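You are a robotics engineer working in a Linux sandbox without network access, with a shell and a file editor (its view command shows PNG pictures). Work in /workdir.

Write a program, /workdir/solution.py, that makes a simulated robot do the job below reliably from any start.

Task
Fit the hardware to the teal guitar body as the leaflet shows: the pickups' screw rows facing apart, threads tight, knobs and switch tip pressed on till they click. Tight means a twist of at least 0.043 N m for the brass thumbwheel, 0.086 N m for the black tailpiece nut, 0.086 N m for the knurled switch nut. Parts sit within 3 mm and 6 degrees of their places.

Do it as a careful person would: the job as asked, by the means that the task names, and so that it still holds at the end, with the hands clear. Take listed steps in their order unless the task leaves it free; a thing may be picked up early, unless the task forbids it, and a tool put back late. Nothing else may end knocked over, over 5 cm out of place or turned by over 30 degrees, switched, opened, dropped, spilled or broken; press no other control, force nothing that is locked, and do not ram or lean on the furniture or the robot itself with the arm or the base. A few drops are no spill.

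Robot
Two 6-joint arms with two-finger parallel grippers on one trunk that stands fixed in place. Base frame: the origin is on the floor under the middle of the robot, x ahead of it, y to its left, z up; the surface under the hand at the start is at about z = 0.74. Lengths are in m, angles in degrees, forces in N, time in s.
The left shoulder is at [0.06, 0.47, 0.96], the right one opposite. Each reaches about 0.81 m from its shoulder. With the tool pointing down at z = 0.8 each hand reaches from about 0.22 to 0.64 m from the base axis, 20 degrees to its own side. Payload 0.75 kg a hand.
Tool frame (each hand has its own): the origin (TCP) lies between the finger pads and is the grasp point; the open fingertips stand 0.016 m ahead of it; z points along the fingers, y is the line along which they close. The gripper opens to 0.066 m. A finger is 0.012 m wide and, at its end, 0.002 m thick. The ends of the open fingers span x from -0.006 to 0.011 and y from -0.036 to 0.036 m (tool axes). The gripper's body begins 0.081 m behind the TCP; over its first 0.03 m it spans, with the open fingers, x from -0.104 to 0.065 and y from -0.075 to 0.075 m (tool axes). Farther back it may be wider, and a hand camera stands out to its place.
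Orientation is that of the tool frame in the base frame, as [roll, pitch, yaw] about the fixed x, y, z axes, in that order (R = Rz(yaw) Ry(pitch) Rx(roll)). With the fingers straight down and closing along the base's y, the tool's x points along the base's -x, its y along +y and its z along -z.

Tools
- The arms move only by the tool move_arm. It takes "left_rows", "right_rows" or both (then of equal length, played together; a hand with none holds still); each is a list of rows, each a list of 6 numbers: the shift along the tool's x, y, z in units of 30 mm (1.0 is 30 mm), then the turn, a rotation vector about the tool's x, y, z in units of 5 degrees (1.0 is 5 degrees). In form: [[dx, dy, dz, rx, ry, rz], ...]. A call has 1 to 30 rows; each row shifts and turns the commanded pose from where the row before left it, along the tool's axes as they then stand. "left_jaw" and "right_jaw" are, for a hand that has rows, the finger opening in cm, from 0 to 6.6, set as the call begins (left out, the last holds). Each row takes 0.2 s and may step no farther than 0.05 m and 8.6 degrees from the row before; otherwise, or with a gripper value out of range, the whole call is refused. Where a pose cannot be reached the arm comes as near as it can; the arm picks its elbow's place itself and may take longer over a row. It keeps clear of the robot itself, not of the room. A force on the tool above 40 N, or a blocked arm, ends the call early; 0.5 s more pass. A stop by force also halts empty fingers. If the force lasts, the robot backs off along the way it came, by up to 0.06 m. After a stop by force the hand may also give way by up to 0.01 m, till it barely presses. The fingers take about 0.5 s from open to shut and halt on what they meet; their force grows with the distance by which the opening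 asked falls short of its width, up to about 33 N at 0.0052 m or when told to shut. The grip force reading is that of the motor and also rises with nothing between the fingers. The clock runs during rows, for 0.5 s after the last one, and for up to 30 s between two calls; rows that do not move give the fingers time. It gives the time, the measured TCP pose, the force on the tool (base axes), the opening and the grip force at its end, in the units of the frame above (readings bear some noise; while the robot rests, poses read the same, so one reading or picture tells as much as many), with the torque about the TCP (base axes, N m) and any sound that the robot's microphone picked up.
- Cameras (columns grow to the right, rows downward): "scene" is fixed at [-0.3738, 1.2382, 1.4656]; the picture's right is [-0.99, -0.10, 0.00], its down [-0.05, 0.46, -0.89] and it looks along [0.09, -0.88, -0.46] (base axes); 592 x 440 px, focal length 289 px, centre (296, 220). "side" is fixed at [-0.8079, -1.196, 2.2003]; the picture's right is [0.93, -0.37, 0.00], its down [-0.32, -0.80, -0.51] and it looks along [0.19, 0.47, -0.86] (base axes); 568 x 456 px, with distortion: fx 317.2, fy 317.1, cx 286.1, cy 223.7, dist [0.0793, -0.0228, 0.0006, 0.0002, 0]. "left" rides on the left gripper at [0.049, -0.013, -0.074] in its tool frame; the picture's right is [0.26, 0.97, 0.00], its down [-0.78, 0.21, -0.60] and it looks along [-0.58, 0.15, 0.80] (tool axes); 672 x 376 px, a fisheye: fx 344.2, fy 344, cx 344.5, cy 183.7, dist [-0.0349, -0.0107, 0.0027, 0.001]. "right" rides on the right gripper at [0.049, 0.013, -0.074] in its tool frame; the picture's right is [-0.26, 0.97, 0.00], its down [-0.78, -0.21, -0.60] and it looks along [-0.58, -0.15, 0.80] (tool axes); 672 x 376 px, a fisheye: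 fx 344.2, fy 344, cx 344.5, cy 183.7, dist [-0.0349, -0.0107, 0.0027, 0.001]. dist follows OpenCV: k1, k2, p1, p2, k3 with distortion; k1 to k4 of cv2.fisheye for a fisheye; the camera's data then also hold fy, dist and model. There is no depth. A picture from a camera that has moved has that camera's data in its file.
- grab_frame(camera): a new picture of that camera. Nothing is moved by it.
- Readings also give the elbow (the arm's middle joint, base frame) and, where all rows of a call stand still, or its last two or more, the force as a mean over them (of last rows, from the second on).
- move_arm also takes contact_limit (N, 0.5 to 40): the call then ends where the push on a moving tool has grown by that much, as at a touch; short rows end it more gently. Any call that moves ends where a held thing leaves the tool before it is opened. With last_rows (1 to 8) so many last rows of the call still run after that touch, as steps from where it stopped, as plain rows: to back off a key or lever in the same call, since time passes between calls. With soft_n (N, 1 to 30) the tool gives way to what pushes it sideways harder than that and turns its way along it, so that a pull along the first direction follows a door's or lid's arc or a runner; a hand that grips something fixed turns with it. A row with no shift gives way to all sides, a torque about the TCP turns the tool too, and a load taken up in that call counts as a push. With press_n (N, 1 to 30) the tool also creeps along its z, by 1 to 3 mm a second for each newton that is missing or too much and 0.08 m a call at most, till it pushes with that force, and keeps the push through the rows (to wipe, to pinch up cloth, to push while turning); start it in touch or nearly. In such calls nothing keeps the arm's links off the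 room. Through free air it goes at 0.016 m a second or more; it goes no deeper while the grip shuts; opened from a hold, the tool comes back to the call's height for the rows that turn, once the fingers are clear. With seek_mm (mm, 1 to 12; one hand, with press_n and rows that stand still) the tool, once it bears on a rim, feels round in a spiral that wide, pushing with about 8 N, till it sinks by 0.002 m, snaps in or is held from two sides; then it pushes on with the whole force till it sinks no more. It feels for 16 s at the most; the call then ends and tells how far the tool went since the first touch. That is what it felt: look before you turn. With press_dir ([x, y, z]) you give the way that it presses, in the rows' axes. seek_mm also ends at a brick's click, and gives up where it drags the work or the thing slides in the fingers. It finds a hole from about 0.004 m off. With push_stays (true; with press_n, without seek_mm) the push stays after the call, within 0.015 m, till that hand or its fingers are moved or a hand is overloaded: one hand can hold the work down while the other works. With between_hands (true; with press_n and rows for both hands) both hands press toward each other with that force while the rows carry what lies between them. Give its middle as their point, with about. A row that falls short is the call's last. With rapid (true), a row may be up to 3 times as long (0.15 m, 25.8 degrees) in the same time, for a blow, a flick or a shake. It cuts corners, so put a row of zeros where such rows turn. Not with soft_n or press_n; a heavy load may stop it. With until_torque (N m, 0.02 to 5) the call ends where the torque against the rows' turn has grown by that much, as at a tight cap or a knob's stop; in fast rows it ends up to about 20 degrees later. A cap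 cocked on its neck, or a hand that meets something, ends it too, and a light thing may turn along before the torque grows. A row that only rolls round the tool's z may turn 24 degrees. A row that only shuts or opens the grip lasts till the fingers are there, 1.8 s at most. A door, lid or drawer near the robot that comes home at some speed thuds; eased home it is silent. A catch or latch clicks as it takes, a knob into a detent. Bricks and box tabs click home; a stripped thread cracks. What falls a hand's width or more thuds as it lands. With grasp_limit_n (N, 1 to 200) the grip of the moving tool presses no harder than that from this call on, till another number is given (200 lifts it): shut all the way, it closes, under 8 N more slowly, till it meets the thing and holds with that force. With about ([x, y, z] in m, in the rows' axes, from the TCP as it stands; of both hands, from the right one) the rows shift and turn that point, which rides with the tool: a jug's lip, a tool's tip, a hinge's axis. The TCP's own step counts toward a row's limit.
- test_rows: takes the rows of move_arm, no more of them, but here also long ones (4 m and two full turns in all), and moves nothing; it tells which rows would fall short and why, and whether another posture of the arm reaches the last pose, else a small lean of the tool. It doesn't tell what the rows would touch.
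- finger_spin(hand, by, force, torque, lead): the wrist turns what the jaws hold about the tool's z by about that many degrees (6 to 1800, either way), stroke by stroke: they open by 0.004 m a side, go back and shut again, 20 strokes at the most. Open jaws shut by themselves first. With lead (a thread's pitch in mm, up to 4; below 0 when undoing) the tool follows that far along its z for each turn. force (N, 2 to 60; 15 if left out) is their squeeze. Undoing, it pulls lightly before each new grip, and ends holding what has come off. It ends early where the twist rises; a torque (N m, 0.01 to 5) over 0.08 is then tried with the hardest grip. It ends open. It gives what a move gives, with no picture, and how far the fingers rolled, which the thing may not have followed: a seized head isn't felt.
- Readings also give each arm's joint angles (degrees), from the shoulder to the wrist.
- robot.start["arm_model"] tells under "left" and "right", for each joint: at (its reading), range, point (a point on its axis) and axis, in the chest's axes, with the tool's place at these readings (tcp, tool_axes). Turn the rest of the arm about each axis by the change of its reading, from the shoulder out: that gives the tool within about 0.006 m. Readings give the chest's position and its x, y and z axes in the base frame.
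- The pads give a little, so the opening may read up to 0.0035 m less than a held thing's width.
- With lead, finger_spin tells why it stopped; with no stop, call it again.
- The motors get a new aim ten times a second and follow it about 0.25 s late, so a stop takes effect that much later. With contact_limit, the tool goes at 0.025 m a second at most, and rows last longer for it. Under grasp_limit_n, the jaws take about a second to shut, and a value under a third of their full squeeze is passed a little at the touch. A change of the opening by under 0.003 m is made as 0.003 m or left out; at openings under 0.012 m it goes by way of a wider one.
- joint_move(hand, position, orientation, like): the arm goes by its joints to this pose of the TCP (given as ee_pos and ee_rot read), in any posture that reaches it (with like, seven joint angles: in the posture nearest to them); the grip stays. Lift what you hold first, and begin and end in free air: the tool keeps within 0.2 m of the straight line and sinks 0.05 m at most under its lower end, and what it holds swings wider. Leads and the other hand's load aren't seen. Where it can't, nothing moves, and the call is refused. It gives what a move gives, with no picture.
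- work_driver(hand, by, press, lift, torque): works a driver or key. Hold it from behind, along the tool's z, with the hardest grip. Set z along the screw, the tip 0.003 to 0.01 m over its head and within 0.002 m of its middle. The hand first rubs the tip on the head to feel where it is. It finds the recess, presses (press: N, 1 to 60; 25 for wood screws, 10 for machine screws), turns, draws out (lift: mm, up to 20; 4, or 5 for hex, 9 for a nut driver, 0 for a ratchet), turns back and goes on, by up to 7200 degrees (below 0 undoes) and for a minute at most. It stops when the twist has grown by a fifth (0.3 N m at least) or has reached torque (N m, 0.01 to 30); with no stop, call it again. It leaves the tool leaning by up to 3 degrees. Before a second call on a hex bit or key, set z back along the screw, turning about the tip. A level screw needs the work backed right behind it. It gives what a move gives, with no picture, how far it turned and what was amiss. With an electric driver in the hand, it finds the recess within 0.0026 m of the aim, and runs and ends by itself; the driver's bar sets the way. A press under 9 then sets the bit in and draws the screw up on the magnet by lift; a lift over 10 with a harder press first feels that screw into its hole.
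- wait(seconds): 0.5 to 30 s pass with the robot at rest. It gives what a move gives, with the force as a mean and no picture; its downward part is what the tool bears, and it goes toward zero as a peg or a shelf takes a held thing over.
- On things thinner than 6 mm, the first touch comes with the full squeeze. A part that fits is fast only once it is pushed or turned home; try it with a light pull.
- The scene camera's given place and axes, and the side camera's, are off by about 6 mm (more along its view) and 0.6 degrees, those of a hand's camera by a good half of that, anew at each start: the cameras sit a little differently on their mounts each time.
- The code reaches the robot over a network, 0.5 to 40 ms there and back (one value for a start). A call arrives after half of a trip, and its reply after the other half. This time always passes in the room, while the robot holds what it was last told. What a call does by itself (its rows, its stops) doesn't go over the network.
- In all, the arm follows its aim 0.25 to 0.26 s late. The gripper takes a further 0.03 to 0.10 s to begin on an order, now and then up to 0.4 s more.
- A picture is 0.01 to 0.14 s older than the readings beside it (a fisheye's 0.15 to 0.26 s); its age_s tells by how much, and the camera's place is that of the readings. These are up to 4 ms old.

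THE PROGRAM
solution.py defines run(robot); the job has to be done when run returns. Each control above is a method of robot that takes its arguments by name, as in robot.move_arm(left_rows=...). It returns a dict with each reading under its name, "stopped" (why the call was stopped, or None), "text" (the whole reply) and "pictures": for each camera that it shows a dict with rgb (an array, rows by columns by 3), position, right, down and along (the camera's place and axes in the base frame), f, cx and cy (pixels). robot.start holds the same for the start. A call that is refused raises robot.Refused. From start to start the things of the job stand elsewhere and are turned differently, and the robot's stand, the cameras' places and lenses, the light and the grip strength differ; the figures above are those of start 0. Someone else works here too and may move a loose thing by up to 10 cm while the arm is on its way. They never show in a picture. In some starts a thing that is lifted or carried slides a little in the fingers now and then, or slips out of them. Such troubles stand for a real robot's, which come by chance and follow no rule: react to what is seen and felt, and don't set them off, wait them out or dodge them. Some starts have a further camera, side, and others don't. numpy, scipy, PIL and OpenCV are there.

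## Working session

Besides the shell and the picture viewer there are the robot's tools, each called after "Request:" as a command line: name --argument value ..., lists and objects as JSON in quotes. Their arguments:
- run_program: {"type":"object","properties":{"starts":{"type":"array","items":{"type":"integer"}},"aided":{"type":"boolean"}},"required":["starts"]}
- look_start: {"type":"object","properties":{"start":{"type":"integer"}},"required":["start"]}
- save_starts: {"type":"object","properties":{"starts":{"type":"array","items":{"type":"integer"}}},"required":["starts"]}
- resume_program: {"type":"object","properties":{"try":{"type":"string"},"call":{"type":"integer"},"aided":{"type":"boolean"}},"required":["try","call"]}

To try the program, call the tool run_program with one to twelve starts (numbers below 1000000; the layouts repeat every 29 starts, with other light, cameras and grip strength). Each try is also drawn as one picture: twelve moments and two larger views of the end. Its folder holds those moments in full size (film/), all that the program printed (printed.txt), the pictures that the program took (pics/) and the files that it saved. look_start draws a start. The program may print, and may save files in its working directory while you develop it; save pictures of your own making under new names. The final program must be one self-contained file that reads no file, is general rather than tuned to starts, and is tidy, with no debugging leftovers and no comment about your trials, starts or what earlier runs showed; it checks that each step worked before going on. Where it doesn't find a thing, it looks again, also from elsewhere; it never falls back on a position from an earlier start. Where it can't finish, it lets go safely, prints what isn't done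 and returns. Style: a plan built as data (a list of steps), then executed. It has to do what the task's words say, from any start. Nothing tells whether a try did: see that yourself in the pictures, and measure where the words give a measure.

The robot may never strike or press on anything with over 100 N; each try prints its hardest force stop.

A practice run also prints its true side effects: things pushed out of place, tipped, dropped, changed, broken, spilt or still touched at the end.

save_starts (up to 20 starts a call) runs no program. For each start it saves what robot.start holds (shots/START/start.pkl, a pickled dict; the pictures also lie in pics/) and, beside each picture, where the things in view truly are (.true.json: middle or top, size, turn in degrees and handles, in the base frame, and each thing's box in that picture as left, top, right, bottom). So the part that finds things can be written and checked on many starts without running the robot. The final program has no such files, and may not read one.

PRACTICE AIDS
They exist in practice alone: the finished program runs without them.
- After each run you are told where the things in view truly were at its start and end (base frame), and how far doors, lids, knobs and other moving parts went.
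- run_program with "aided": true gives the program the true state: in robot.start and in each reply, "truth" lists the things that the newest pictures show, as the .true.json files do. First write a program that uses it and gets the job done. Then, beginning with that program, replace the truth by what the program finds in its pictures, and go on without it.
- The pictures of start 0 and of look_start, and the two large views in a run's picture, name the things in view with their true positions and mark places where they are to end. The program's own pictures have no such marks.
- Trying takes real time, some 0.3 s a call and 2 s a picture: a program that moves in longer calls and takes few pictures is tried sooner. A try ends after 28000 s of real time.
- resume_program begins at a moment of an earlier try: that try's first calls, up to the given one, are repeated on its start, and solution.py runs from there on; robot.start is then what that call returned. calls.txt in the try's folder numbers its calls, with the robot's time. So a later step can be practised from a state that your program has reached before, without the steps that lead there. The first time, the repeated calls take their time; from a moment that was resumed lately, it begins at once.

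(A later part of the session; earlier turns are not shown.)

```bash
cd /workdir; cat dev/src/e_parts.py dev/src/f_search.py dev/src/g_plan.py
```

```text
# ---------------------------------------------------------------- the parts
# A part's frame lies in the middle of its underside; the fingers close along its x.

def softened(polygon, reach):
    share = np.linspace(0, 1, 5)[:, None]
    return np.vstack([b + reach * (unit(a - b) * (1 - share) ** 2 + unit(c - b) * share ** 2)
                      for a, b, c in zip(np.roll(polygon, 1, 0), polygon, np.roll(polygon, -1, 0))])


def bores(diameter, z, centres=((0, 0),)):
    return np.vstack([rim(disc(diameter) + centre, z, 1.2, hole=True) for centre in centres])


def ears(diameter, distance, z):
    arc = rim(disc(diameter), z, 1.2)
    return np.vstack([carried(turn(z=angle) @ shift(y=distance), arc[arc[:, 1] > -3]) for angle in (0, 180)])


@dataclass(eq=False)
class Kind:
    name: str
    colour: str         # the look of the part as a whole
    features: list      # (look, edges) or (look, corners of a convex solid)
    solids: list        # convex solids that make up the part
    width: float        # between the pads
    grip: float         # height of the fingertips over the underside
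    period: float = 0   # turn after which it is the same again; 0 if it is round
    holds: tuple = (0,)     # where along y it may be held
    hollow: np.ndarray = None   # outline of a wide opening through it
    upright: tuple = None   # for a part on its side: its kind when it stands, and that kind's frame in this one

    def edges(self, where, picture):
        return [(look, carried(where, shape) if shape.shape[1] == 6 else outline_of(apply(where, shape), picture.camera[:3, 3], 0.008))
                for look, shape in self.features]

    @property
    def corners(self):
        return np.vstack(self.solids)

    @property
    def height(self):
        return self.corners[:, 2].max()

    @property
    def radius(self):
        return np.hypot(*self.corners[:, :2].T).max()


SCREWS = [(9.5, 10.4 * k) for k in np.arange(6) - 2.5]
SHAFTS = [(0, 38.0 * k) for k in np.arange(4) - 1.5]
GUARD_OUTLINE = softened(np.array([(-29.5, -63.9), (10.5, -54.4), (22.6, 6.3), (26.4, 56.8), (3.9, 57.4), (-29.5, 44.3)]), 6) + [3, 0]
GUARD_HOLES = [(-2.5, -39.1), (13.6, 36.5)]
TIP_SHAPE = lathe((9.9, 0), (11.4, 5), (11.4, 13.7), (6.6, 17.9))

PICKUP = Kind("pickup", "pale", [("pale", rim(rounded(36.6, 68.6, 3.2), 23.4, 2)), ("bright", bores(5.9, 23.5, SCREWS))],
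              [prism(rounded(38, 70, 4), 0, 24)], 38, 15, 360, (0, -10, 10))
RING = Kind("pickup ring", "pale", [("bright", rim(rounded(49.4, 81.3, 4.2), 8, 2)), ("bright", rim(rounded(38.8, 70.8, 2), 8, 2, hole=True))],
            [prism(rounded(49.4, 81.3, 4.2), 0, 8)], 49.4, 2.5, 180, (0, -10, 10), rounded(38.8, 70.8, 2))
BRIDGE = Kind("bridge", "mixed", [("pale", ears(13.4, 37, 10.5)), ("bright", bores(5.1, 10.5, [(0, -37), (0, 37)]))],
              [prism(rounded(13.6, 87.6, 6.8), 0, 10.5), prism(rounded(6, 62, 1), 10, 14)], 12.6, 3, 180, (0, -10, 10))
TAILPIECE = Kind("tailpiece", "pale", [("pale", ears(18.4, 41, 7.5)), ("bright", bores(6.7, 7.5, [(0, -41), (0, 41)]))],
                 [prism(rounded(19, 101, 9.5), 0, 7.5), prism(rounded(15, 61, 1), 7, 14)], 16, 3, 180, (0, -10, 10))
PANEL = Kind("control panel", "pale", [("bright", rim(rounded(34, 158, 17, 12), 18, 3))]
             + [("gold", lathe((5.8, 22), (5.8, 31), (4.8, 31.5)) + [*at, 0]) for at in SHAFTS],
             [prism(rounded(34, 158, 17), 15, 18), prism(rounded(22, 136, 11), 0, 15)]
             + [lathe((10, 18), (6, 31.5)) + [*at, 0] for at in SHAFTS], 34, 14, 180, (0, -19, 19, -38, 38))
JACK = Kind("output jack", "pale", [("pale", rim(disc(30), 16.3, 1.5)), ("pale", rim(disc(14.2), 25.5, 1.2)), ("bright", bores(6.1, 25.5))],
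            [lathe((30, 14), (30, 16.3)), lathe((15, 0), (15, 25.5))], 14.2, 17.5)
WHEEL = Kind("thumbwheel", "gold", [("gold", lathe((20.4, 3.3), (20.4, 8))), ("gold", bores(4.8, 8))], [lathe((21, 0), (21, 8))], 20.6, 2.5)
CAP_NUT = Kind("tailpiece nut", "black", [("black", lathe((17.8, 0), (17.8, 11.5), (13.5, 13.5)))], [lathe((18, 0), (18, 13.5))], 17.8, 5)
KNOB = Kind("knob", "pale", [("pale", lathe((16.6, 14.5), (13, 17.6), (3, 19)))], [lathe((19, 0), (19, 15), (10, 19))], 19, 5)
GUARD = Kind("pickguard", "black", [("black", prism(GUARD_OUTLINE, 0, 3)), ("bright", bores(5.2, 3, GUARD_HOLES))],
             [prism(GUARD_OUTLINE, 0, 3)], 53, -1, 360, (14,))
PLATE = Kind("switch plate", "pale", [("bright", rim(disc(33.7), 2, 1.5)), ("bright", bores(12.9, 2))], [lathe((34, 0), (34, 2))], 33.7, 0, hollow=disc(12.9))
SWITCH_NUT = Kind("switch nut", "pale", [("pale", rim(disc(18.2), 7, 1.2)), ("pale", bores(12.2, 7))], [lathe((19, 0), (19, 7))], 18.6, 2, hollow=disc(12.2))
TIP = Kind("switch tip", "gold", [("gold", TIP_SHAPE)], [TIP_SHAPE], 11.6, 7)
LEAFLET = Kind("leaflet", "pale", [("pale", rim(rounded(14, 422, 1) + [7, 0]))],
               [prism(rounded(200 - x, 428, 1, 1) + [96 + x / 2, 0], 0, 16 + 1.85 * x) for x in range(0, 150, 10)], 14, 0, 360)


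def on_its_side(kind):
    frame = shift(z=kind.radius) @ turn(x=90) @ shift(z=-kind.height / 2)
    features = [(look, apply(frame, shape)) for look, shape in kind.features if shape.shape[1] == 3]
    return Kind(kind.name, kind.colour, features, [apply(frame, solid) for solid in kind.solids], kind.width, 1, 360, upright=(kind, frame))


LYING_TIP = on_its_side(TIP)


@dataclass(eq=False)
class Thing:
    kind: Kind
    pose: np.ndarray
    aboard: bool = False    # on the guitar body
    fitted: bool = False
    held: np.ndarray = None     # its pose in the frame of the tool that holds it

    @property
    def solids(self):
        return [apply(self.pose, solid) for solid in self.kind.solids]


# ---------------------------------------------------------------- finding parts

def mosaic(views, look, frame, half, pitch):
    """A plan of the xy plane of a frame, from the pictures that see each spot best."""
    total, weights = 0.0, 1e-9
    for picture, hidden in views:
        flat, distance = plan_view(picture, np.dstack([picture.layer(look), 1 - hidden.astype(np.float32)]), frame, half, pitch)
        weight = (flat[..., 1] > 0.99) * ((picture.camera[2, 3] - frame[2, 3]) / distance) ** 4 * (200 / distance) ** 2 * (distance < 420)
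        total, weights = total + weight * flat[..., 0], weights + weight
    return (total / weights).astype(np.float32)


def stencils(kind, angles, pitch):
    """For each turn of a part, weights that add up its face and take away its surroundings."""
    outline = kind.features[0][1][:, :2]
    size = 2 * int((np.hypot(*outline.T).max() + 8) / pitch) + 1

    def depth_in(polygon):
        fine = np.zeros((3 * size, 3 * size), np.uint8)
        cv2.fillPoly(fine, [cv2.convexHull(np.round(3 * (polygon / pitch + size // 2) + 1).astype(np.int32))], 1)
        return (ndimage.distance_transform_edt(fine) - ndimage.distance_transform_edt(1 - fine)) * pitch / 3

    depth = depth_in(outline)
    face, band = depth > 0, (depth < -2) & (depth > -6)
    band = band / band.sum() * (1 if kind is LEAFLET else 1.5)
    if kind.hollow is not None:
        depth = depth_in(kind.hollow)
        face, band = face & (depth < 0), 0.7 * band + 0.4 * (depth > 1.5) / (depth > 1.5).sum()
    fine, middle = (9 * (face / face.sum() - band)).astype(np.float32), (1.5 * size - 0.5,) * 2
    return [cv2.resize(cv2.warpAffine(fine, cv2.getRotationMatrix2D(middle, -angle, 1), fine.shape), (size, size),
                       interpolation=cv2.INTER_AREA) for angle in angles]


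def likely_places(views, kind, centre, half, free=None, angles=None, count=7):
    """Where on a level surface, within half of centre, the pictures look most like a part: (score, pose), best first."""
    shape = kind.features[0][1]
    pitch = np.clip(kind.radius / 16, 1.5, 3)
    frame = shift(*centre) @ shift(z=(shape[:, 2].min() + shape[:, 2].max()) / 2)
    wide = np.ceil((np.array(half) + min(kind.radius, 90) + 8) / pitch) * pitch
    plan = mosaic(views, kind.colour, frame, wide, pitch)
    if angles is None:
        angles = np.linspace(0, kind.period, int(kind.period * max(kind.radius, 20) / 320), endpoint=False) if kind.period else [0]
    scores = np.array([cv2.filter2D(plan, -1, stencil, borderType=cv2.BORDER_CONSTANT) for stencil in stencils(kind, angles, pitch)])
    spots = np.indices(plan.shape).transpose(1, 2, 0)[..., ::-1] * pitch - wide
    best, found = scores.max(0) * (abs(spots) <= half).all(-1), []
    if free:
        best *= free(spots + centre[:2])
    for _ in range(count):
        _, score, _, (column, row) = cv2.minMaxLoc(best)
        if score < 0.12:
            break
        found.append((score, shift(*centre) @ shift(*spots[row, column]) @ turn(z=angles[scores[:, row, column].argmax()])))
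        cv2.circle(best, (column, row), int(max(kind.width, 0.8 * kind.radius) / pitch), 0, -1)
    return found


def best_view(views, kind, place):
    """The picture that shows most of a part, and largest."""
    def merit(view):
        picture, hidden = view
        clear = 1 - sample(hidden, picture.project(apply(place, kind.corners))[None], 1).mean()
        way = picture.camera[:3, 3] - place[:3, 3]
        return clear ** 3 * way[2] / (way @ way)
    return max(views, key=merit)


def fit_lying(view, kind, guess, spans=(8, 5, 3, 2)):
    """Fits a part that lies about: either way round if its ends differ, and aslant if it will not fit level."""
    guesses = [guess, guess @ turn(z=180)] if kind.period == 360 else [guess]
    spin = 6 if kind.period else 0.1
    best = max((fit([(*view, kind.edges)], start, (5, 5, 1, 0.3, 0.3, spin), spans, np.eye(4)) for start in guesses), key=lambda f: f.matched)
    if kind.height < 4 and best.quality < 0.85:
        for angle in range(0, 360, 60):
            start = raised(best.pose, 5) @ turn(z=angle) @ turn(x=14) @ turn(z=-angle)
            slanted = fit([(*view, kind.edges)], start, (5, 5, 3, 10, 10, spin), (12, 8, 5, 3, 2, 2), np.eye(4))
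            if slanted.quality > best.quality + 0.08:
                best = slanted
    return best
# ---------------------------------------------------------------- choosing grasps

PAD = 3.0   # the middle of the pads, along the tool's x
FIXTURES = [*((at, 5, 22) for at in POSTS), *((at, 7, 18) for at in STUDS), *((at, 11, 15) for at in STANDOFFS), (SWITCH, 13, 23)]


def hand_points(gap):
    """Points on the fingers and under the gripper's body that must stay clear."""
    fingers = [(x, side * (gap / 2 + y), FINGERTIP - back) for back in (0, 4, 9, 16, 26, 40) for side in (-1, 1)
               for x in np.linspace(-1.4 - 0.37 * back, 8.3 + 0.21 * back, 3) for y in (0, 2 + 0.43 * back)]
    return np.array(fingers + [(x, y, -72) for x in (-104, -60, 0, 35, 70) for y in (-60, -30, 0, 30, 60)])


class Relief:
    """The height of everything known on the table, cell by cell."""
    PITCH, CORNER, CELLS = 1.5, np.array([0, -800]), (700, 1070)

    def __init__(self, body, things):
        self.heights = np.full(self.CELLS, TABLE, np.float32)
        self.paint(apply(body, prism(BODY_OUTLINE, 0, 0)[:len(BODY_OUTLINE)]), TOP, convex=False)
        for index, mark in enumerate(LANDMARKS):
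            self.paint(apply(body, mark[:, :3]), TOP - (0.01 if index < len(NARROW_OPENINGS) else 0.1))
        self.paint(apply(body, prism(rounded(260, 90, 1) + [-90, 140], 0, 0)), TOP - 0.1)
        solids = [apply(body @ at, lathe((width, height))) for at, width, height in FIXTURES]
        solids += [solid for thing in things for solid in thing.solids]
        for solid in sorted(solids, key=lambda corners: corners[:, 2].max()):
            self.paint(solid, solid[:, 2].max())
        self.flat = [ndimage.distance_transform_edt(abs(self.heights - TOP) < dip) * self.PITCH for dip in (0.005, 0.05)]

    def paint(self, corners, height, convex=True):
        cells = np.round((corners[:, 1::-1] - self.CORNER[::-1]) / self.PITCH * 8).astype(np.int32)
        cv2.fillPoly(self.heights, [cv2.convexHull(cells) if convex else cells], float(height), shift=3)

    def cells(self, points):
        cells = np.clip(np.round((points[..., :2] - self.CORNER) / self.PITCH).astype(int), 0, np.array(self.CELLS) - 1)
        return cells[..., 0], cells[..., 1]

    def clearance(self, tools, gap, support=0.0):
        """For an array of tool poses, the least height of the hand over what lies under it; it may brush a support of the given height."""
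        points = hand_points(gap) @ tools[..., :3, :3].swapaxes(-1, -2) + tools[..., None, :3, 3]
        return (np.maximum(points[..., 2], support) - self.heights[self.cells(points)]).min(-1)

    def room(self, places, kind):
        """For an array of part poses, how far the part stays from anything but the body's flat top; broad parts bridge narrow openings."""
        outline = np.vstack([kind.corners * [share, share, 0] for share in (1, 0.8, 0.6, 0.4, 0.2)])
        return self.flat[int(kind.width > 35)][self.cells(outline @ places[..., :3, :3].swapaxes(-1, -2) + places[..., None, :3, 3])].min(-1)


def pinch(kind, heading, lean, hold=0.0, pad=PAD):
    """The tool's pose in the frame of a part that it holds."""
    depth = min((kind.height - kind.grip) / 2, 5)
    tool = tool_pose((0, hold, 0), heading, lean) @ shift(-pad, 0, depth - FINGERTIP)
    return raised(tool, kind.grip - apply(tool, [(8.3, 0, FINGERTIP), (-1.4, 0, FINGERTIP)])[:, 2].min())


def grasps(kind, rough):
    """Ways to hold a part, with their costs. Rough ones meet it askew and only serve to fetch it nearer."""
    leans = (0, 7, 14, 21, 28, 35, 42, 48) if rough or kind.upright else (0, 7, 14, 21, 28, 35, 41)
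    limit = 32 if kind.width > 30 else 48
    askew = [(skew * limit, roll) for skew in (-1, -0.5, 0, 0.5, 1) for roll in (-8, 0, 8)] if rough else [(0, 0)]
    poses, costs = [], []
    for heading, lean, hold, (skew, roll) in itertools.product(
            (90, -90) if kind.period == 360 else (90,), sorted({*leans, *(-a for a in leans)}), kind.holds, askew):
        poses.append(raised(pinch(kind, heading + skew, lean, hold) @ turn(x=roll), abs(roll) * kind.width / 80))
        costs.append((hold / 30) ** 2 + abs(skew) / 8 + abs(roll) / 2)
    return np.array(poses), np.array(costs)


def alike(kind, place, arm):
    """All poses in which a part looks the same as in this one."""
    if kind.period:
        return np.array([place @ turn(z=angle) for angle in np.arange(0, 360, kind.period)])
    start = bearing(place[:3, 3] - arm.shoulder) - bearing(place[:2, 0])
    return np.array([place @ turn(z=start + angle) for angle in range(0, 360, 15)])


def efforts(arm, relief, tools, gap, care=0):
    """The cost of each of an array of tool poses; care tells how much an easy posture and a good view matter."""
    cost = arm.effort(tools)
    able = np.isfinite(cost)
    cost[able] += np.where(relief.clearance(tools[able], gap) < -0.6, np.inf,
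                           np.where(relief.clearance(tools[able], gap + 8) < -0.6, 1.5, 0))
    if care:
        sight = np.degrees(np.arccos(np.clip(-tools[..., 2, :3] @ unit(UP * 10 - arm.mount[:3, 3]), -1, 1)))
        cost = care * cost + (np.maximum(sight - 35, 0) / 16) ** 2
    return cost


@dataclass
class Leg:
    """One pick and carry."""
    cost: float
    arm: Arm = None
    start: np.ndarray = None    # the part's pose, among those that look alike
    grasp: np.ndarray = None
    ends: np.ndarray = None     # poses at which it may be put
    extras: np.ndarray = None   # what each of them costs later on
    last: bool = True
    rough: bool = False


def best_leg(arms, relief, kind, start, ends_for, extras=0.0, care=0, rough=False):
    """The cheapest way to take a part from start to one of the poses that ends_for(arm) lists."""
    holds, costs = grasps(kind, rough)
    best = Leg(np.inf)
    for arm in arms:
        starts, ends = alike(kind, start, arm), ends_for(arm)
        first = efforts(arm, relief, starts[:, None] @ holds, kind.width + 8) + costs
        good = np.argsort(first.min(0))[:40]
        good = good[np.isfinite(first.min(0)[good])]
        if len(good) and len(ends):
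            later = np.repeat(extras, len(ends) // np.size(extras))
            total = first.min(0)[good] + (efforts(arm, relief, ends[:, None] @ holds[good], kind.width + 5, care) + later[:, None]).min(0)
            pick = good[total.argmin()]
            if total.min() < best.cost:
                best = Leg(total.min(), arm, starts[first[:, pick].argmin()], holds[pick], ends, later, rough=rough)
    return best


def spare_places(relief, body, kind):
    """Poses on the free, flat part of the body's top where a part can be put down for a while."""
    turns = range(0, int(kind.period), 30) if kind.period else (0,)
    places = np.array([body @ shift(x, y) @ turn(z=angle) for x in range(-180, 181, 9) for y in range(-140, 101, 9) for angle in turns])
    room = relief.room(places, kind)
    chosen = []
    for index in np.argsort(-np.minimum(room, 25) + 0.02 * places[:, 0, 3], kind="stable"):
        place = places[index]
        if room[index] < 7 or len(chosen) > 60:
            break
        if all(apart(place, other) > (45 if kind.period else 25) or place[:3, 0] @ other[:3, 0] < 0.99 for other in chosen):
            chosen.append(place)
    return chosen


def route(arms, relief, body, thing, goal, care):
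    """The next leg on a part's way to a goal: straight there, or to a spare place where it is taken anew."""
    kind = thing.kind
    if kind.upright:
        standing, frame = kind.upright
        places = spare_places(relief, body, standing)
        onward = np.array([best_leg(arms, relief, standing, place, lambda arm: alike(standing, goal, arm), care=care).cost for place in places])
        places = [places[index] for index in np.argsort(onward)[:6]]
        options = dict(ends_for=lambda arm: np.vstack([alike(standing, place, arm) for place in places]) @ inverse(frame),
                       extras=np.sort(onward)[:6])
    else:
        options = dict(ends_for=lambda arm: alike(kind, goal, arm), care=care)
    direct = best_leg(arms, relief, kind, thing.pose, **options)
    if direct.cost < (16 if kind.upright else 5):
        return direct
    stops = spare_places(relief, body, kind)
    extras = np.array([best_leg(arms, relief, kind, stop, **options).cost for stop in stops]) + (8 if thing.aboard else 3)
    for rough in (False, True)[:2 if kind.period else 1]:
        detour = best_leg(arms, relief, kind, thing.pose, lambda arm: np.vstack([alike(kind, stop, arm) for stop in stops] or [np.zeros((0, 4, 4))]),
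                          extras, rough=rough)
        detour.last = False
        if np.isfinite(min(direct.cost, detour.cost)):
            return min(direct, detour, key=lambda leg: leg.cost)
    raise Trouble(f"no arm can bring the {kind.name} to its place")
```

```bash
cd /workdir; cat dev/src/h_shop.py dev/src/i_hands.py dev/src/k_plan.py
```

```text
# ---------------------------------------------------------------- the workshop

RAILS = 8.0     # the pickguard lies on two strips of wood
SIGHT = unit(np.array([-0.36, 0.0, 0.93]))    # in the tool's axes: the camera's clearest line of sight


def vantage(arm, point, distance, heading=0.0, lean=-8, roll=0.0):
    """A pose from which the arm's camera sees a point, leaning and standing back as far as its reach demands."""
    toward = bearing(np.array(point) - arm.shoulder)
    for extra, back in itertools.product(range(0, 41, 2), (0, 15, 30)):
        tool = shift(*point) @ turn(z=toward) @ turn(x=roll) @ turn(z=-toward) @ tool_pose((0, 0, 0), toward + heading, lean + extra, toward)
        sight = turn(y=-back * extra / 60)[:3, :3] @ SIGHT
        tool = tool @ shift(*-(arm.mount[:3, 3] + distance * sight))
        tool = raised(tool, max(CRUISE + FINGERTIP - tool[2, 3], 0))
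        if np.isfinite(arm.effort(tool)):
            return tool
    return None


class Workshop:
    """What is known about the bench, and the ways to look at it."""

    def __init__(self, robot):
        self.robot = robot
        self.arms = [Arm(robot, name) for name in ("left", "right")]
        self.body = None
        self.things = []

    def look(self, arm):
        picture = Picture(arm, self.robot.grab_frame(camera=arm.name)["pictures"][arm.name])
        keep(picture)  # dev
        return picture

    def take_turn(self, arm):
        """Gets the other arm out of the way."""
        self.arms[1 - self.arms.index(arm)].park()

    def calibrate(self):
        """Looks at the guitar body from many postures, which tells where it lies and how each arm is out of true."""
        body, sightings = shift(450, 20, TOP) @ turn(z=-90), []
        for arm in self.arms:
            self.take_turn(arm)
            arm.travel(vantage(arm, (400, -330 * arm.side, TABLE), 230), jaw=OPEN, rest=1)
            first = self.look(arm)
            red, green, blue = first.rgb.transpose(2, 0, 1) + 1
            wood = (red > 70) & (abs(blue / red - 0.57) < 0.1) & (abs(green / red - 0.78) < 0.07)
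            arm.tint = WOOD / np.median(first.rgb[wood], axis=0)
            near, far = ((-70, -35), (40, 0)) if arm.side < 0 else ((55, -25), (-50, 0))
            views = [(near, 230, 0, 0, 0), (near, 160, 70, 0, 0), (near, 160, -70, 0, 0), (near, 160, 140 * arm.side, 0, 0),
                     (near, 170, 0, 0, 25), (near, 170, 0, 0, -25), (far, 160, 20, 25, 0), ((-60 * -arm.side - 20, -90), 160, -20 * arm.side, -12, 0)]
            pictures, known = [], len(sightings)
            for spot, *view in views:
                tool = vantage(arm, apply(body, [*spot, 0]), *view)
                if tool is None:
                    continue
                arm.move(tool, step=35, rest=1)
                picture = self.look(arm)
                pictures.append(picture)
                if len(pictures) == 1:
                    measure_mount(arm, [first, picture])
                    picture.place()
                guess = body
                if not sightings:
                    guess = match_body(picture, body, 150, range(-24, 25, 3), (-12, 0, 12))
                elif len(sightings) < known + 3:
                    guess = match_body(picture, body, 36, range(-6, 7, 3), (-10, 0, 10))
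                sighting = sight_body(picture, guess)
                if sighting:
                    sightings.append(sighting)
                    body, errors = calibrate(sightings, body)
                log(arm.name, sighting is not None, offset(tool, arm.tool), arm.reply['t'])  # dev
            if len(sightings) < known + 4:
                raise Trouble(f"the {arm.name} camera did not find the guitar body")
        log(body[:2, 3], bearing(body[:2, 0]), errors, *[np.r_[a.zero, a.base] for a in self.arms], [a.tint for a in self.arms])  # dev
        self.body = body

    def survey(self, arm, spots, distance=230, aside=0):
        """Pictures of some spots on the table."""
        self.take_turn(arm)
        pictures = []
        for x, y in spots:
            tool = vantage(arm, (x, y, TABLE), distance, aside - 0.7 * bearing(np.array([x, y]) - arm.shoulder[:2]))
            if tool is not None:
                arm.travel(tool, jaw=OPEN, rest=1)
                pictures.append(self.look(arm))
        return pictures

    def survey_bench(self, aside=0):
        x, y = self.body[:2, 3]
        left = [(x - 190, y + 70), (310, y + 210), (300, y + 340), (450, y + 320), (590, y + 320), (710, y + 310), (650, y + 190)]
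        right = [(x - 190, y - 90), (300, y - 280), (310, y - 460), (460, y - 460), (610, y - 460), (710, y - 420),
                 (710, y - 300), (650, y - 190), (580, y - 310), (450, y - 310)]
        return self.survey(self.arms[1], right, aside=aside) + self.survey(self.arms[0], left, aside=aside)

    def relief(self, without=None):
        return Relief(self.body, [thing for thing in self.things if thing is not without and thing.held is None])

    def search(self, pictures, kind, centre, half, level=TABLE, without=None):
        """Parts of a kind, other than the known ones, that the pictures show on the table or on the body: (merit, thing), best first."""
        relief = self.relief(without)
        screens = [solid for thing in self.things if thing.kind is LEAFLET for solid in thing.solids]
        if level == TABLE:
            screens.append(apply(self.body, prism(BODY_OUTLINE, -40, 0)))
        views = [(picture, picture.screened(screens)) for picture in pictures]

        def free(spots):
            return (abs(relief.heights[relief.cells(spots)] - level) < 1) & (abs(spots[..., 1] - self.body[1, 3] + 70) < 505)

        found = []
        for score, place in likely_places(views, kind, np.r_[centre[:2], level + (RAILS if kind is GUARD and level == TABLE else 0)], half, free):
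            fitted = fit_lying(best_view(views, kind, place), kind, place)
            found.append((score * fitted.quality, Thing(kind, fitted.pose, aboard=level == TOP)))
        return sorted(found, key=lambda entry: -entry[0])

    def take_stock(self, kinds, pictures):
        """Finds a part for each entry of kinds, the largest first; returns those that it did not find."""
        middle, missing = np.array([520, self.body[1, 3] - 60]), []
        if not any(thing.kind is LEAFLET for thing in self.things):
            views = [(picture, picture.screened([apply(self.body, prism(BODY_OUTLINE, -40, 0))])) for picture in pictures]
            places = likely_places(views, LEAFLET, np.array([700, self.body[1, 3], TABLE]), (90, 220), angles=np.arange(-10, 10.1, 1))
            self.things.append(Thing(LEAFLET, places[0][1] if places else self.body @ shift(0, 185, TABLE - TOP) @ turn(z=90)))
        for kind in sorted(dict.fromkeys(kinds), key=lambda kind: -kind.radius):
            found = self.search(pictures, kind, middle, (290, 520))
            log(kind.name, *['%.2f' % m for m, _ in found])  # dev
            found = [thing for merit, thing in found if merit > 0.3][:kinds.count(kind)]
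            self.things += found
            missing += [kind] * (kinds.count(kind) - len(found))
        return missing

    def screens(self, level, without=None):
        """The solids of the known things that reach above a level."""
        return [solid for thing in self.things if thing is not without for solid in thing.solids if solid[:, 2].max() > level]

    def view_of(self, picture, thing):
        lowest = min(apply(thing.pose, shape[:, :3])[:, 2].max() for _, shape in thing.kind.features)
        return picture, picture.screened(self.screens(lowest + 0.5, thing))

    def locate_body(self, picture, focus, host=None):
        """Brings the body's pose up to date, most exactly at a point on it; large fitted parts are landmarks, a host the only one."""
        views = [] if host else [(picture, picture.screened(self.screens(TOP), 4), body_edges)]
        for thing in self.things:
            if thing.fitted and thing.kind in ((host,) if host else (RING, PANEL)):
                seat = inverse(self.body) @ thing.pose
                views.append((*self.view_of(picture, thing), lambda where, _, kind=thing.kind, seat=seat: kind.edges(where @ seat, picture)))
        found = fit(views, self.body, (2, 2, 0.8, 0.15, 0.15, 0.6), (10, 6, 4, 3, 2))
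        log('    body', offset(self.body, found.pose), found.matched, found.seen)  # dev
        if found.matched < 25 or found.quality < 0.5:
            return False
        point, level = apply(inverse(self.body), focus), turn(z=bearing(found.pose[:2, 0]))
        x, y, z = apply(found.pose, point) - apply(level, point)
        picture.arm.base[2] += TOP - z
        picture.place()
        self.move_body(shift(x, y, TOP) @ level)
        return True

    def move_body(self, body):
        for thing in self.things:
            if thing.aboard and thing.held is None:
                thing.pose = body @ inverse(self.body) @ thing.pose
        self.body = body
# ---------------------------------------------------------------- handling

class Fitter(Workshop):
    """Moves parts about and fits them."""

    def nearest_alike(self, kind, place, model):
        """Of the poses in which a part looks as at place, the one nearest to model."""
        angle = bearing((inverse(place) @ model)[:2, 0])
        return place @ turn(z=angle - wrap(angle, kind.period) if kind.period else angle)

    def inspect(self, arm, thing, tool):
        """Looks at a part from a little behind a pose of the tool; returns the part's pose as this arm sees it."""
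        arm.travel(arm.within_reach(tool @ shift(x=15, z=-55)), jaw=OPEN, rest=1)
        picture = self.look(arm)
        if thing.aboard:
            self.locate_body(picture, thing.pose[:3, 3])
        found = fit_lying(self.view_of(picture, thing), thing.kind, thing.pose, (20, 14, 8, 5, 3, 2))
        note('inspect', picture, thing.kind, thing.pose, found)  # dev
        if found.quality < 0.45:
            raise Trouble(f"the {thing.kind.name} is not where it was")
        thing.pose = raised(found.pose, thing.pose[2, 3] - found.pose[2, 3])
        return found.pose

    def pick(self, thing, leg):
        arm, kind = leg.arm, thing.kind
        seen = self.inspect(arm, thing, leg.start @ leg.grasp)
        tool = self.nearest_alike(kind, seen, leg.start) @ leg.grasp
        relief = self.relief(thing)
        span = np.ptp(apply(inverse(leg.grasp), kind.corners)[:, 1]) if leg.rough else kind.width
        gap = next((span + spare for spare in (16, 12) if relief.clearance(raised(tool, 2), span + spare + 4) > 0), span + 8)
        above = tool @ shift(z=kind.grip - kind.height - 5)
        arm.move(above, jaw=gap, step=12)
        arm.settle(above, across=1.5, height=4, tries=2)
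        arm.settle(tool, across=1.0, height=0.7)
        log('    at', offset(tool, arm.tool), state(arm))  # dev
        if arm.miss(tool)[2] < -3.5:
            raise Trouble(f"the fingers did not get around the {kind.name}")
        arm.set_jaw(0, 5, grasp_limit_n=200)
        log('    shut', offset(tool, arm.tool), state(arm))  # dev
        if not self.gripping(arm, kind):
            raise Trouble(f"the fingers missed the {kind.name}")
        thing.held = inverse(leg.grasp)
        thing.held[[0, 2], 3] += (inverse(arm.tool) @ tool)[[0, 2], 3]

    def gripping(self, arm, kind):
        return kind.width - 5 < arm.gap < kind.width + 4

    def hang(self, thing):
        return max(apply(thing.held, thing.kind.corners)[:, 2].max(), FINGERTIP)

    def hover(self, arm, thing, place, height, host=None):
        """Carries a part to some height over a place, given in the body's frame, and sees how it lies in the fingers."""
        kind = thing.kind
        arm.travel(raised(self.body @ place, height) @ inverse(thing.held), self.hang(thing), rest=1)
        if not self.gripping(arm, kind):
            raise Trouble(f"the {kind.name} slipped out of the fingers")
        picture = self.look(arm)
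        thing.pose = picture.tool @ thing.held
        self.locate_body(picture, (self.body @ place)[:3, 3], host)
        swivel = 8 if kind.height < 4 else 1.5 if kind.period else 0.4
        found = fit([(picture, picture.hidden, kind.edges)], picture.tool @ thing.held,
                    (1.5, 0.3, 0.6, 0.3, swivel, 0.6 if kind.period else 0.1), (10, 6, 4, 3, 2), picture.tool)
        note('in hand', picture, kind, picture.tool @ thing.held, found, picture.tool)  # dev
        if found.quality > 0.45:
            thing.held = inverse(picture.tool) @ found.pose

    def holding_at(self, thing, place, height):
        """The pose of the tool that holds a part at some height over a place."""
        return raised(self.body @ place, height) @ inverse(thing.held)

    def height(self, arm, thing, place):
        return (arm.tool @ thing.held)[2, 3] - (self.body @ place)[2, 3]

    def insert(self, arm, thing, place, step):
        """Lowers a held part into its place as far as it slides; where it lands on a rim, feels about and then looks again."""
        deep = max(step.entry - 4, step.floor)
        for attempt in range(4):
            self.hover(arm, thing, place, step.entry + 12, step.host)
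            arm.move(self.holding_at(thing, place, step.entry + 6), step=6)
            arm.settle(self.holding_at(thing, place, step.entry + 2), across=0.4, height=1.0, tries=6)
            log('    over', offset(self.body @ place, arm.tool @ thing.held), state(arm))  # dev
            arm.settle(self.holding_at(thing, place, deep), across=1.5, height=1.0, tries=2)
            log('    in', offset(self.body @ place, arm.tool @ thing.held), state(arm))  # dev
            if self.height(arm, thing, place) > (step.entry + deep) / 2:
                self.look(arm)  # dev
                if not arm.send([arm.aim] * 2, press_n=4, seek_mm=2 + attempt, press_dir=(-arm.tool[2, :3]).tolist()):
                    arm.anchor()
                log('    seek', offset(self.body @ place, arm.tool @ thing.held), state(arm))  # dev
            arm.settle(self.holding_at(thing, place, step.floor - 0.5), across=2.5, height=1.0, tries=2)
            log('    down', offset(self.body @ place, arm.tool @ thing.held), state(arm))  # dev
            arm.anchor()
            if self.height(arm, thing, place) < step.floor + min(4, (step.entry - step.floor) * 0.6):
                return
        raise Trouble(f"the {thing.kind.name} would not go into its place")

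    def let_go(self, arm, thing, place):
        arm.set_jaw(thing.kind.width + 7, 3)
        thing.held, thing.pose, thing.aboard = None, self.body @ place, True

    def review(self, arm, thing):
        """Backs the open fingers off a part and looks how it lies."""
        kind, tool = thing.kind, arm.tool
        arm.move(tool @ shift(z=kind.grip - kind.height - 6), step=5)
        arm.move(arm.within_reach(tool @ shift(x=15, z=-55)), jaw=OPEN, rest=1)
        picture = self.look(arm)
        self.locate_body(picture, thing.pose[:3, 3])
        found = fit([(*self.view_of(picture, thing), kind.edges)], thing.pose, (1, 1, 3, 2, 2, 1.5) if kind.period else (1, 1, 3, 1, 1, 0.1), (12, 8, 5, 3, 2))
        note('released', picture, kind, thing.pose, found)  # dev
        return found

    def put_down(self, arm, thing, place):
        """Sets a held part on the body's top."""
        self.hover(arm, thing, place, 12)
        arm.move(self.holding_at(thing, place, 4), step=6)
        arm.settle(self.holding_at(thing, place, -0.5), across=3, height=0.8, tries=2)
        log('    put', offset(self.body @ place, arm.tool @ thing.held), state(arm))  # dev
        place = inverse(self.body) @ pose((arm.tool @ thing.held)[:3, 3] - UP * self.height(arm, thing, place), (self.body @ place)[:3, :3])
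        self.let_go(arm, thing, place)
        arm.move(arm.tool @ shift(z=thing.kind.grip - thing.kind.height - 8), step=5)

    def bring(self, thing, seat, step):
        """Takes a part in the hand that can fit it, if need be by way of spare places on the body; returns the arm and the place."""
        for _ in range(6):
            leg = route(self.arms, self.relief(thing), self.body, thing, raised(self.body @ seat, step.floor), step.care)
            arm = leg.arm
            log('  leg', arm.name, 'last' if leg.last else 'relay', 'cost %.1f lean %.0f' % (leg.cost, 180 - tilt(leg.start @ leg.grasp)), state(arm))  # dev
            self.take_turn(arm)
            body = self.body
            self.pick(thing, leg)
            final = leg.last and not thing.kind.upright
            costs = efforts(arm, self.relief(thing), self.body @ inverse(body) @ leg.ends @ leg.grasp, thing.kind.width + 5, final * step.care) + leg.extras
            place = inverse(body) @ leg.ends[costs.argmin()]
            if final:
                return arm, raised(place, -step.floor)
            self.put_down(arm, thing, place)
            if leg.last:
                thing.kind, frame = thing.kind.upright
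                thing.pose = thing.pose @ frame
        raise Trouble(f"the {thing.kind.name} could not be brought to its place")

    def strokes(self, arm, thing):
        """Where the hand stands to turn a part on its thread, and between which angles its last joint can then roll."""
        kind, relief = thing.kind, self.relief(thing)
        heading = bearing(thing.pose[:3, 3] - arm.shoulder) - bearing(thing.pose[:2, 0])
        leaning = np.array([thing.pose @ pinch(kind, heading, lean, pad=0) for lean in range(0, 41, 2)])
        tool = leaning[np.isfinite(arm.effort(leaning)).argmax()]
        angles = np.arange(-150, 151, 3) * -arm.side
        tools = np.array([tool @ turn(z=arm.side * (angle - arm.solve(tool)[0][5])) for angle in angles])
        clear = np.minimum(*(relief.clearance(tools, kind.width + spare, thing.pose[2, 3] + 1) for spare in (0, 8))) > 0
        runs = ndimage.label(clear & (abs(tools[:, 2, 1]) < 0.14))[0]
        if not runs.any():
            raise Trouble(f"there is no room to turn the {kind.name}")
        run = runs == np.bincount(runs)[1:].argmax() + 1
        centre = shift(*-PAD * tools[run, :3, 0].mean(0)) @ tools[run][-1]
        return centre, angles[run][-1], angles[run][0]

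    def screw(self, arm, thing, step):
        """Turns a part down its thread, stroke by stroke, until the twist has risen in two strokes running."""
        kind = thing.kind
        centre, start, end = self.strokes(arm, thing)
        log('    strokes', start, end, 'lean %.0f' % (180 - tilt(centre)))  # dev
        arm.move(arm.tool @ shift(z=kind.grip - kind.height - step.floor - 4), jaw=kind.width + 9, step=6)
        arm.move(centre @ shift(z=kind.grip - kind.height - step.floor - 4))
        arm.settle(centre @ shift(z=kind.grip - kind.height - step.floor - 4), across=1.2, height=3, tries=2)
        turned, firm = 0, 0
        while turned < 10 * 360 and firm < 2:
            arm.settle(centre, across=1.2, height=1.2, tries=3)
            stopped = arm.roll(end, wait=5, jaw=0, grasp_limit_n=step.squeeze, until_torque=step.torque, free=False)
            turned += abs(arm.joints[5] - start)
            log('    stroke', round(turned), -arm.miss(centre), arm.torques()[5].round(2), state(arm))  # dev
            if not self.gripping(arm, kind):
                raise Trouble(f"the fingers lost the {kind.name}")
            firm = firm + 1 if stopped else 0
            arm.roll(start if firm < 2 else arm.aim[5], wait=2, jaw=kind.width + 8)
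        if firm < 2:
            raise Trouble(f"the {kind.name} did not get tight")

    def press(self, arm, thing, place, step):
        """Pushes a held part down until it clicks."""
        heard = arm.clicks
        for force in (6, 12, 18, 24, 30):
            arm.bear(force, 3)
            log('    press', force, offset(self.body @ place, arm.tool @ thing.held), state(arm))  # dev
            if arm.clicks > heard:
                break
        arm.bear(0)
        log('    let up', offset(self.body @ place, arm.tool @ thing.held), state(arm))  # dev
        if arm.clicks == heard:
            raise Trouble(f"the {thing.kind.name} did not click")

    def fit_part(self, thing, step):
        seat = step.seat
        if step.host:
            seat = inverse(self.body) @ next(other for other in self.things if other.kind is step.host).pose @ seat
        arm, place = self.bring(thing, seat, step)
        self.insert(arm, thing, place, step)
        if step.push:
            self.press(arm, thing, place, step)
        self.let_go(arm, thing, place)
        if step.torque:
            self.screw(arm, thing, step)
        found = self.review(arm, thing)
        x, y, _, _, _, angle = offset(thing.pose, found.pose)
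        if found.quality > 0.6 and thing.kind in (RING, PANEL):
            thing.pose = thing.pose @ shift(x, y) @ turn(z=angle)
        thing.fitted = True


# ---------------------------------------------------------------- the plan

@dataclass
class Step:
    title: str
    kind: Kind
    seat: np.ndarray    # where the part ends, in the frame of the body or of its host
    entry: float        # height over the seat at which it starts to enter
    floor: float = 0.0  # height over the seat down to which it slides freely
    torque: float = 0.0
    squeeze: float = 0.0
    push: float = 0.0
    host: Kind = None

    @property
    def care(self):
        return 6 if self.torque else 2.5 if self.push else 1.5


PLAN = [
    Step("bridge pickup", PICKUP, CAVITIES[0] @ turn(z=180) @ shift(z=-12), 12),
    Step("neck pickup", PICKUP, CAVITIES[1] @ shift(z=-12), 12),
    *(Step("pickup ring", RING, at, 12) for at in CAVITIES),
    *(Step("thumbwheel", WHEEL, at @ shift(z=1.2), 20, 5.5, torque=0.08, squeeze=14) for at in POSTS),
    Step("bridge", BRIDGE, shift(-58, 0, 9.2), 13),
    Step("tailpiece", TAILPIECE, shift(-108, 0, 1.5), 17),
    *(Step("tailpiece nut", CAP_NUT, at @ shift(z=9), 9, 4, torque=0.12, squeeze=20) for at in STUDS),
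    Step("output jack", JACK, JACK_HOLE @ shift(z=-14), 14),
    Step("control panel", PANEL, SLOT @ turn(z=90) @ shift(z=-15), 15, 1.5),
    *(Step("knob", KNOB, shift(*at, 21), 10, 3, push=25, host=PANEL) for at in SHAFTS),
    Step("pickguard", GUARD, shift(93.6, -80.3, 6.5) @ turn(z=-90), 8.5),
    Step("switch plate", PLATE, SWITCH, 10),
    Step("switch nut", SWITCH_NUT, SWITCH @ shift(z=2), 9, 5, torque=0.12, squeeze=20),
    Step("switch tip", LYING_TIP, SWITCH @ shift(z=13), 9, 3, push=20),
]
```

```bash
cd /workdir; cat dev/hooks.py dev/x3.py dev/mk.sh dev/L.sh dev/lib.py dev/v.py dev/p1.py dev/sub.py; ls; ls runs | tail -30; ls dev
```

```text
import pickle,time,os
np.set_printoptions(precision=2,suppress=True,linewidth=200)
TRUTH={};COUNT=[0];LOG=open('log.txt','w',buffering=1);CALLS=[0];LAST=[None]
def log(*a): print(*a,file=LOG)
class Counted:
    def __init__(s,robot): s.r=robot;s.start=robot.start;s.Refused=robot.Refused;LAST[0]=robot.start
    def __getattr__(s,n):
        def f(**k):
            CALLS[0]+=1;r=getattr(s.r,n)(**k);LAST[0]=r
            x=[l for l in r.get('text','').split('\n') if l.strip() and not l.startswith(('t:','left_','right_','chest ','left joints','right joints','stops so far'))]
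            if x and n!='grab_frame':log('        #%d >>'%CALLS[0],' | '.join(x)[:260])
            for t in r.get('truth') or []:TRUTH[t['name'],tuple(t['centre'])]=t
            return r
        return f
def keep(p,tag=''):
    COUNT[0]+=1;arm=p.arm;g=LAST[0];p.n=COUNT[0]
    pickle.dump(dict(pic=g['pictures'][arm.name],truth=g.get('truth'),hand=arm.name,read={k:v for k,v in arm.reply.items() if k not in('pictures','truth')},zero=arm.zero,base=arm.base,mount=arm.mount,tint=arm.tint),open(f'{COUNT[0]:03d}{arm.name[0]}.pkl','wb'))
def state(a):
    r=a.reply;x=''
    return 't%.0f #%d gap %.1f ff %.0f F %s %s'%(r['t'],CALLS[0],a.gap,r[a.name+'_finger_force'],np.round(r[a.name+'_contact_force']),' '.join(x).replace('\n','; ')[:200])
def note(tag,p,kind,T,f,axes=None):
    e=offset(T,f.pose)
    if axes is not None:R=axes[:3,:3].T@T[:3,:3];e=np.r_[R@e[:3],R@e[3:]]
    log('    %s p%d'%(tag,p.n),kind.name,e.round(1),'%d/%d'%(f.matched,f.seen))
    pickle.dump((kind.name+('L' if kind.upright else ''),f.pose,p.arm.base.copy()),open(f'{p.n:03d}_{tag[:3]}.fit','wb'))
def truth_of(shop,word):
    T=LAST[0].get('truth') or [];b=[t for t in T if 'body' in t['name']]
    B=shift(b[0]['centre'][0]*1000,b[0]['centre'][1]*1000,TOP)@turn(z=b[0]['yaw']) if b else shop.body
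    return [(apply(inverse(B),np.array(t['centre'])*1000).round().tolist(),[round(z*1000-TOP) for z in t['foot_top_z']],t['yaw'],t['tilt']) for t in T if t['name'].endswith(word) and t['centre'][2]>.77]
KINDS_={k.name+('L' if k.upright else ''):k for k in globals().copy().values() if isinstance(k,Kind)}
def save(shop,name):
    pickle.dump(dict(body=shop.body,calls=CALLS[0],count=COUNT[0],arms=[{k:getattr(a,k) for k in('zero','base','mount','tint','aim','sense')} for a in shop.arms],
        things=[(t.kind.name+('L' if t.kind.upright else ''),t.pose,t.aboard,t.fitted,t.held) for t in shop.things]),open(f'state_{name}.pk','wb'));log('== saved',name,'call',CALLS[0])
def restore(shop,f):
    d=pickle.load(open(f,'rb'));shop.body=d['body'];CALLS[0]=d['calls'];COUNT[0]=d['count']
    for a,v in zip(shop.arms,d['arms']):a.__dict__.update(v)
    shop.things=[Thing(KINDS_[n],*r) for n,*r in d['things']]
def run(robot):
    s=Fitter(Counted(robot));n=int(os.getcwd().split('start')[-1]);s.calibrate()
    log('missing',[k.name for k in s.take_stock([x.kind for x in PLAN],s.survey_bench())]);save(s,'stock')
    todo={0:[4,5,6],1:[7,8,9],2:[10,11,12,13],3:[17,18,19],4:[17,18,19],5:[11,14,15,10]}[n]
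    for i in todo:
        st=PLAN[i];log('STEP',i,st.title);t=min([t for t in s.things if t.kind.name==st.kind.name and not t.fitted],key=lambda t:t.pose[0,3])
        try:
            s.fit_part(t,st)
        except Trouble as e:
            log('TROUBLE',e)
            for a in s.arms:
                if a.gap<65:a.set_jaw(a.gap+12);a.anchor();a.move(raised(a.tool,40),step=8);s.look(a)
            t.held=None;t.fitted=True
        log('  truth',truth_of(s,st.kind.name.split()[-1]));save(s,i)
#!/bin/bash
cd /workdir; cat dev/src/*.py "$@" > solution.py; python3 -c "import ast;ast.parse(open('solution.py').read())"
#!/bin/bash
# L.sh run [pattern-to-drop]
sed -n '/saved stock/,$p' /workdir/runs/$1/log.txt | sed -E 's/(left|right) joints allow[^]]*\]( \| )?//;s/stops so far[^|]*(\| )?//' | grep -v '>> *$' | grep -v "${2:-      steer}" | sed 's/  */ /g;s/\[ /[/g;s/ \]/]/g;s/; the commanded.*//' | cut -c1-170
import glob,pickle,sys
sys.path.insert(0,'/workdir/dev')
from mont import mont
log=lambda *a:None
exec(compile(''.join(open(f).read() for f in sorted(glob.glob('/workdir/dev/src/*.py'))),'/workdir/solution.py','exec'))
np.set_printoptions(precision=2,suppress=True,linewidth=200)
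def load(f): return pickle.load(open(f,'rb'))
class Fake:
    def __init__(s,start): s.start=start
def dots(pic,edges,sc=1,im=None,col=(255,0,0),hid=False):
    if im is None:
        im=np.clip(pic.rgb,0,255).astype(np.uint8)
        if hid: im[pic.hidden>0,2]=140
        if sc!=1: im=cv2.resize(im,None,fx=sc,fy=sc,interpolation=cv2.INTER_CUBIC)
    for p in pic.project(edges[:,:3]):
        if np.all(abs(p)<2000):cv2.circle(im,tuple(np.round(((p+.5)*sc-.5)*16).astype(int)),8,col,-1,cv2.LINE_AA,4)
    return im
def getpic(f,cal=None):
    d=load(f);arm=Arm(Fake(d['read']),d['hand'])
    arm.zero,arm.base,arm.mount=cal['arms'][d['hand']] if cal else (d['zero'],d['base'],d['mount'])
    arm.tint=d.get('tint',arm.tint);p=Picture(arm,d['pic']);p.d=d;p.f=f;return p
def crop(p,X,half,sc,edges=None,gamma=1):
    c=p.project(np.array(X,float));x,y=np.round(c).astype(int)-half;M=np.array([[sc,0,-x*sc+(sc-1)/2],[0,sc,-y*sc+(sc-1)/2]],float)
    im=cv2.warpAffine(((p.d['pic']['rgb']/255.)**gamma*255).astype(np.uint8),M,(int(2*half*sc),int(2*half*sc)),flags=cv2.INTER_CUBIC)
    if edges is not None:
        for q in p.project(edges[:,:3])@M[:,:2].T+M[:,2]:
            if abs(q).max()<3000:cv2.circle(im,tuple(np.round(q*16).astype(int)),10,(255,0,0),-1,cv2.LINE_AA,4)
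    return im
from lib import *
import os
KINDS_={k.name+('L' if k.upright else ''):k for k in globals().copy().values() if isinstance(k,Kind)}
# v.py cols scale run n n n ; scale>=2 crops around the fitted thing
ims=[];names=[];sc=float(sys.argv[2])
for a in sys.argv[3:]:
    if not a.isdigit():run='runs/'+a;continue
    f=glob.glob('%s/%03d[lr].pkl'%(run,int(a)))[0];p=getpic(f);E=None;X=apply(p.tool,[0,0,12])
    for g in glob.glob('%s/%03d_*.fit'%(run,int(a))):
        n,T,p.arm.base=load(g);p.place();E=np.vstack([e for l,e in KINDS_[n].edges(T,p)])[::2];X=apply(T,[0,0,KINDS_[n].height/2])
    if sc>=1.5:im=crop(p,X,int(180/sc),sc,E)
    else:im=dots(p,E,im=p.d['pic']['rgb'].copy()) if E is not None else p.d['pic']['rgb'].copy()
    ims.append(im);names.append(run[5:]+'/'+a)
mont(ims,'pics/a.png',int(sys.argv[1]),sc if sc<1.5 else 1,names)
from lib import *
from lay import layout
import time
st=load('runs/010_start0/001l_cal.pkl')['read'];A=[Arm(Fake(st),h) for h in('left','right')]
K={'pickup':PICKUP,'ring':RING,'bridge':BRIDGE,'tailpiece':TAILPIECE,'panel':PANEL,'jack':JACK,'thumbwheel':WHEEL,'nut':CAP_NUT,'knob':KNOB,'pickguard':GUARD,'plate':PLATE,'tip':LYING_TIP}
def world(s):
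    L=layout(s);b=[t for t in L if 'body' in t['name']][0];B=shift(b['centre'][0]*1000,b['centre'][1]*1000,TOP)@turn(z=b['yaw']);T=[]
    for t in L:
        k=SWITCH_NUT if 'switch nut' in t['name'] else K.get(t['name'].split()[-1])
        if k:T.append(Thing(k,shift(t['centre'][0]*1000,t['centre'][1]*1000,748 if k is GUARD else 740)@turn(z=t['yaw']-(90 if k in(PANEL,GUARD) else 0))))
    return B,T
PS=PLAN[11].seat
SEATS=[(x.kind,PS@x.seat if x.host else x.seat,x.floor,x) for x in PLAN]
if __name__=='__main__':
  rng=np.random.default_rng(0)
  for s in map(int,sys.argv[1:]):
    B,T=world(s);F=Fitter(Fake(st));F.body=B;F.things=T;o=[];t0=time.time()
    for k,seat,lg,step in SEATS:
        c=[t for t in T if t.kind is k and not t.fitted]
        if not c:
            while True:
                p=shift(rng.uniform(280,740),rng.uniform(-500,B[1,3]-260),740)@turn(z=rng.uniform(0,360))
                if all(apart(p,t.pose)>t.kind.radius+30 for t in T) and np.hypot(p[0,3]-60,p[1,3]+470)<720:break
            c=[Thing(k,p)];T+=c
        t=c[0];w=k.name[:2]+k.name[-2:]+':'
        try:
          for i in range(5):
            R=Relief(B,[x for x in T if x is not t]);leg=route(A,R,B,t,raised(B@seat,lg),step.care);G=leg.start@leg.grasp
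            c=efforts(leg.arm,R,leg.ends@leg.grasp,k.width+5,(leg.last and not t.kind.upright)*step.care)+leg.extras;e=leg.ends[c.argmin()];E=e@leg.grasp
            w+='%s%s%.0f>%.0f '%(leg.arm.name[0].upper(),'*'*leg.rough,180-tilt(G),(180-tilt(E))*np.sign(-E[2,0]))
            t.pose=e;t.aboard=True
            if leg.last and t.kind.upright:t.pose=e@t.kind.upright[1];t.kind=t.kind.upright[0]
            elif leg.last:break
        except Trouble as e:w+='FAIL '
        t.pose=B@seat;t.fitted=True
        if step.torque:
            try:c_,a_,b_=F.strokes(leg.arm,t);w+='[%d L%.0f]'%(abs(a_-b_),180-tilt(c_))
            except Trouble:w+='[NONE]'
        o.append(w)
    print(s,'%.0fs'%(time.time()-t0),*o,flush=True)
def sub(f,a,b,n=1):
    f=f if '/' in f else '/workdir/dev/src/'+[x for x in __import__('os').listdir('/workdir/dev/src') if x.startswith(f+'_')][0]
    s=open(f).read();assert (s.count(a)==1 if n==1 else s.count(a)>=1),(f,s.count(a),a);open(f,'w').write(s.replace(a,b))
dev
pics
runs
shots
solution.py
start0
008_start0
009_start0
010_start0
011_start0
012_start0
013_start0
014_start1
014_start2
014_start3
015_start0
016_start0
017_start0
017_start14
017_start18
017_start19
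017_start24
017_start26
017_start27
017_start9
018_start0
018_start9
019_start0
019_start27
019_start9
020_start0
020_start1
020_start2
020_start3
020_start4
020_start5
L.sh
V.pkl
V2.pkl
arm1.py
cal1.py
cal2.py
cam.py
e1.py
e2.py
explore_base.py
fing.py
gba.py
gba2.py
geo.py
hooks.py
idj.py
idj2.py
idj3.py
kin.py
kin0.py
lay.py
leafposes.txt
leafrect.py
lib.py
m.json
mk.sh
mont.py
p1.py
plan_leaf.py
src
sub.py
t1.py
t10.py
t2.py
t3.py
t4.py
t5.py
t6.py
t7.py
t8.py
t9.py
u1.py
u2.py
u3.py
u4.py
u5.py
u6.py
v.py
w1.py
w2.py
w3.py
w4.py
w5.py
w6.py
w7.py
w8.py
x1.py
x2.py
x3.py
x4.py
y1.py
y2.py
y3.py
```

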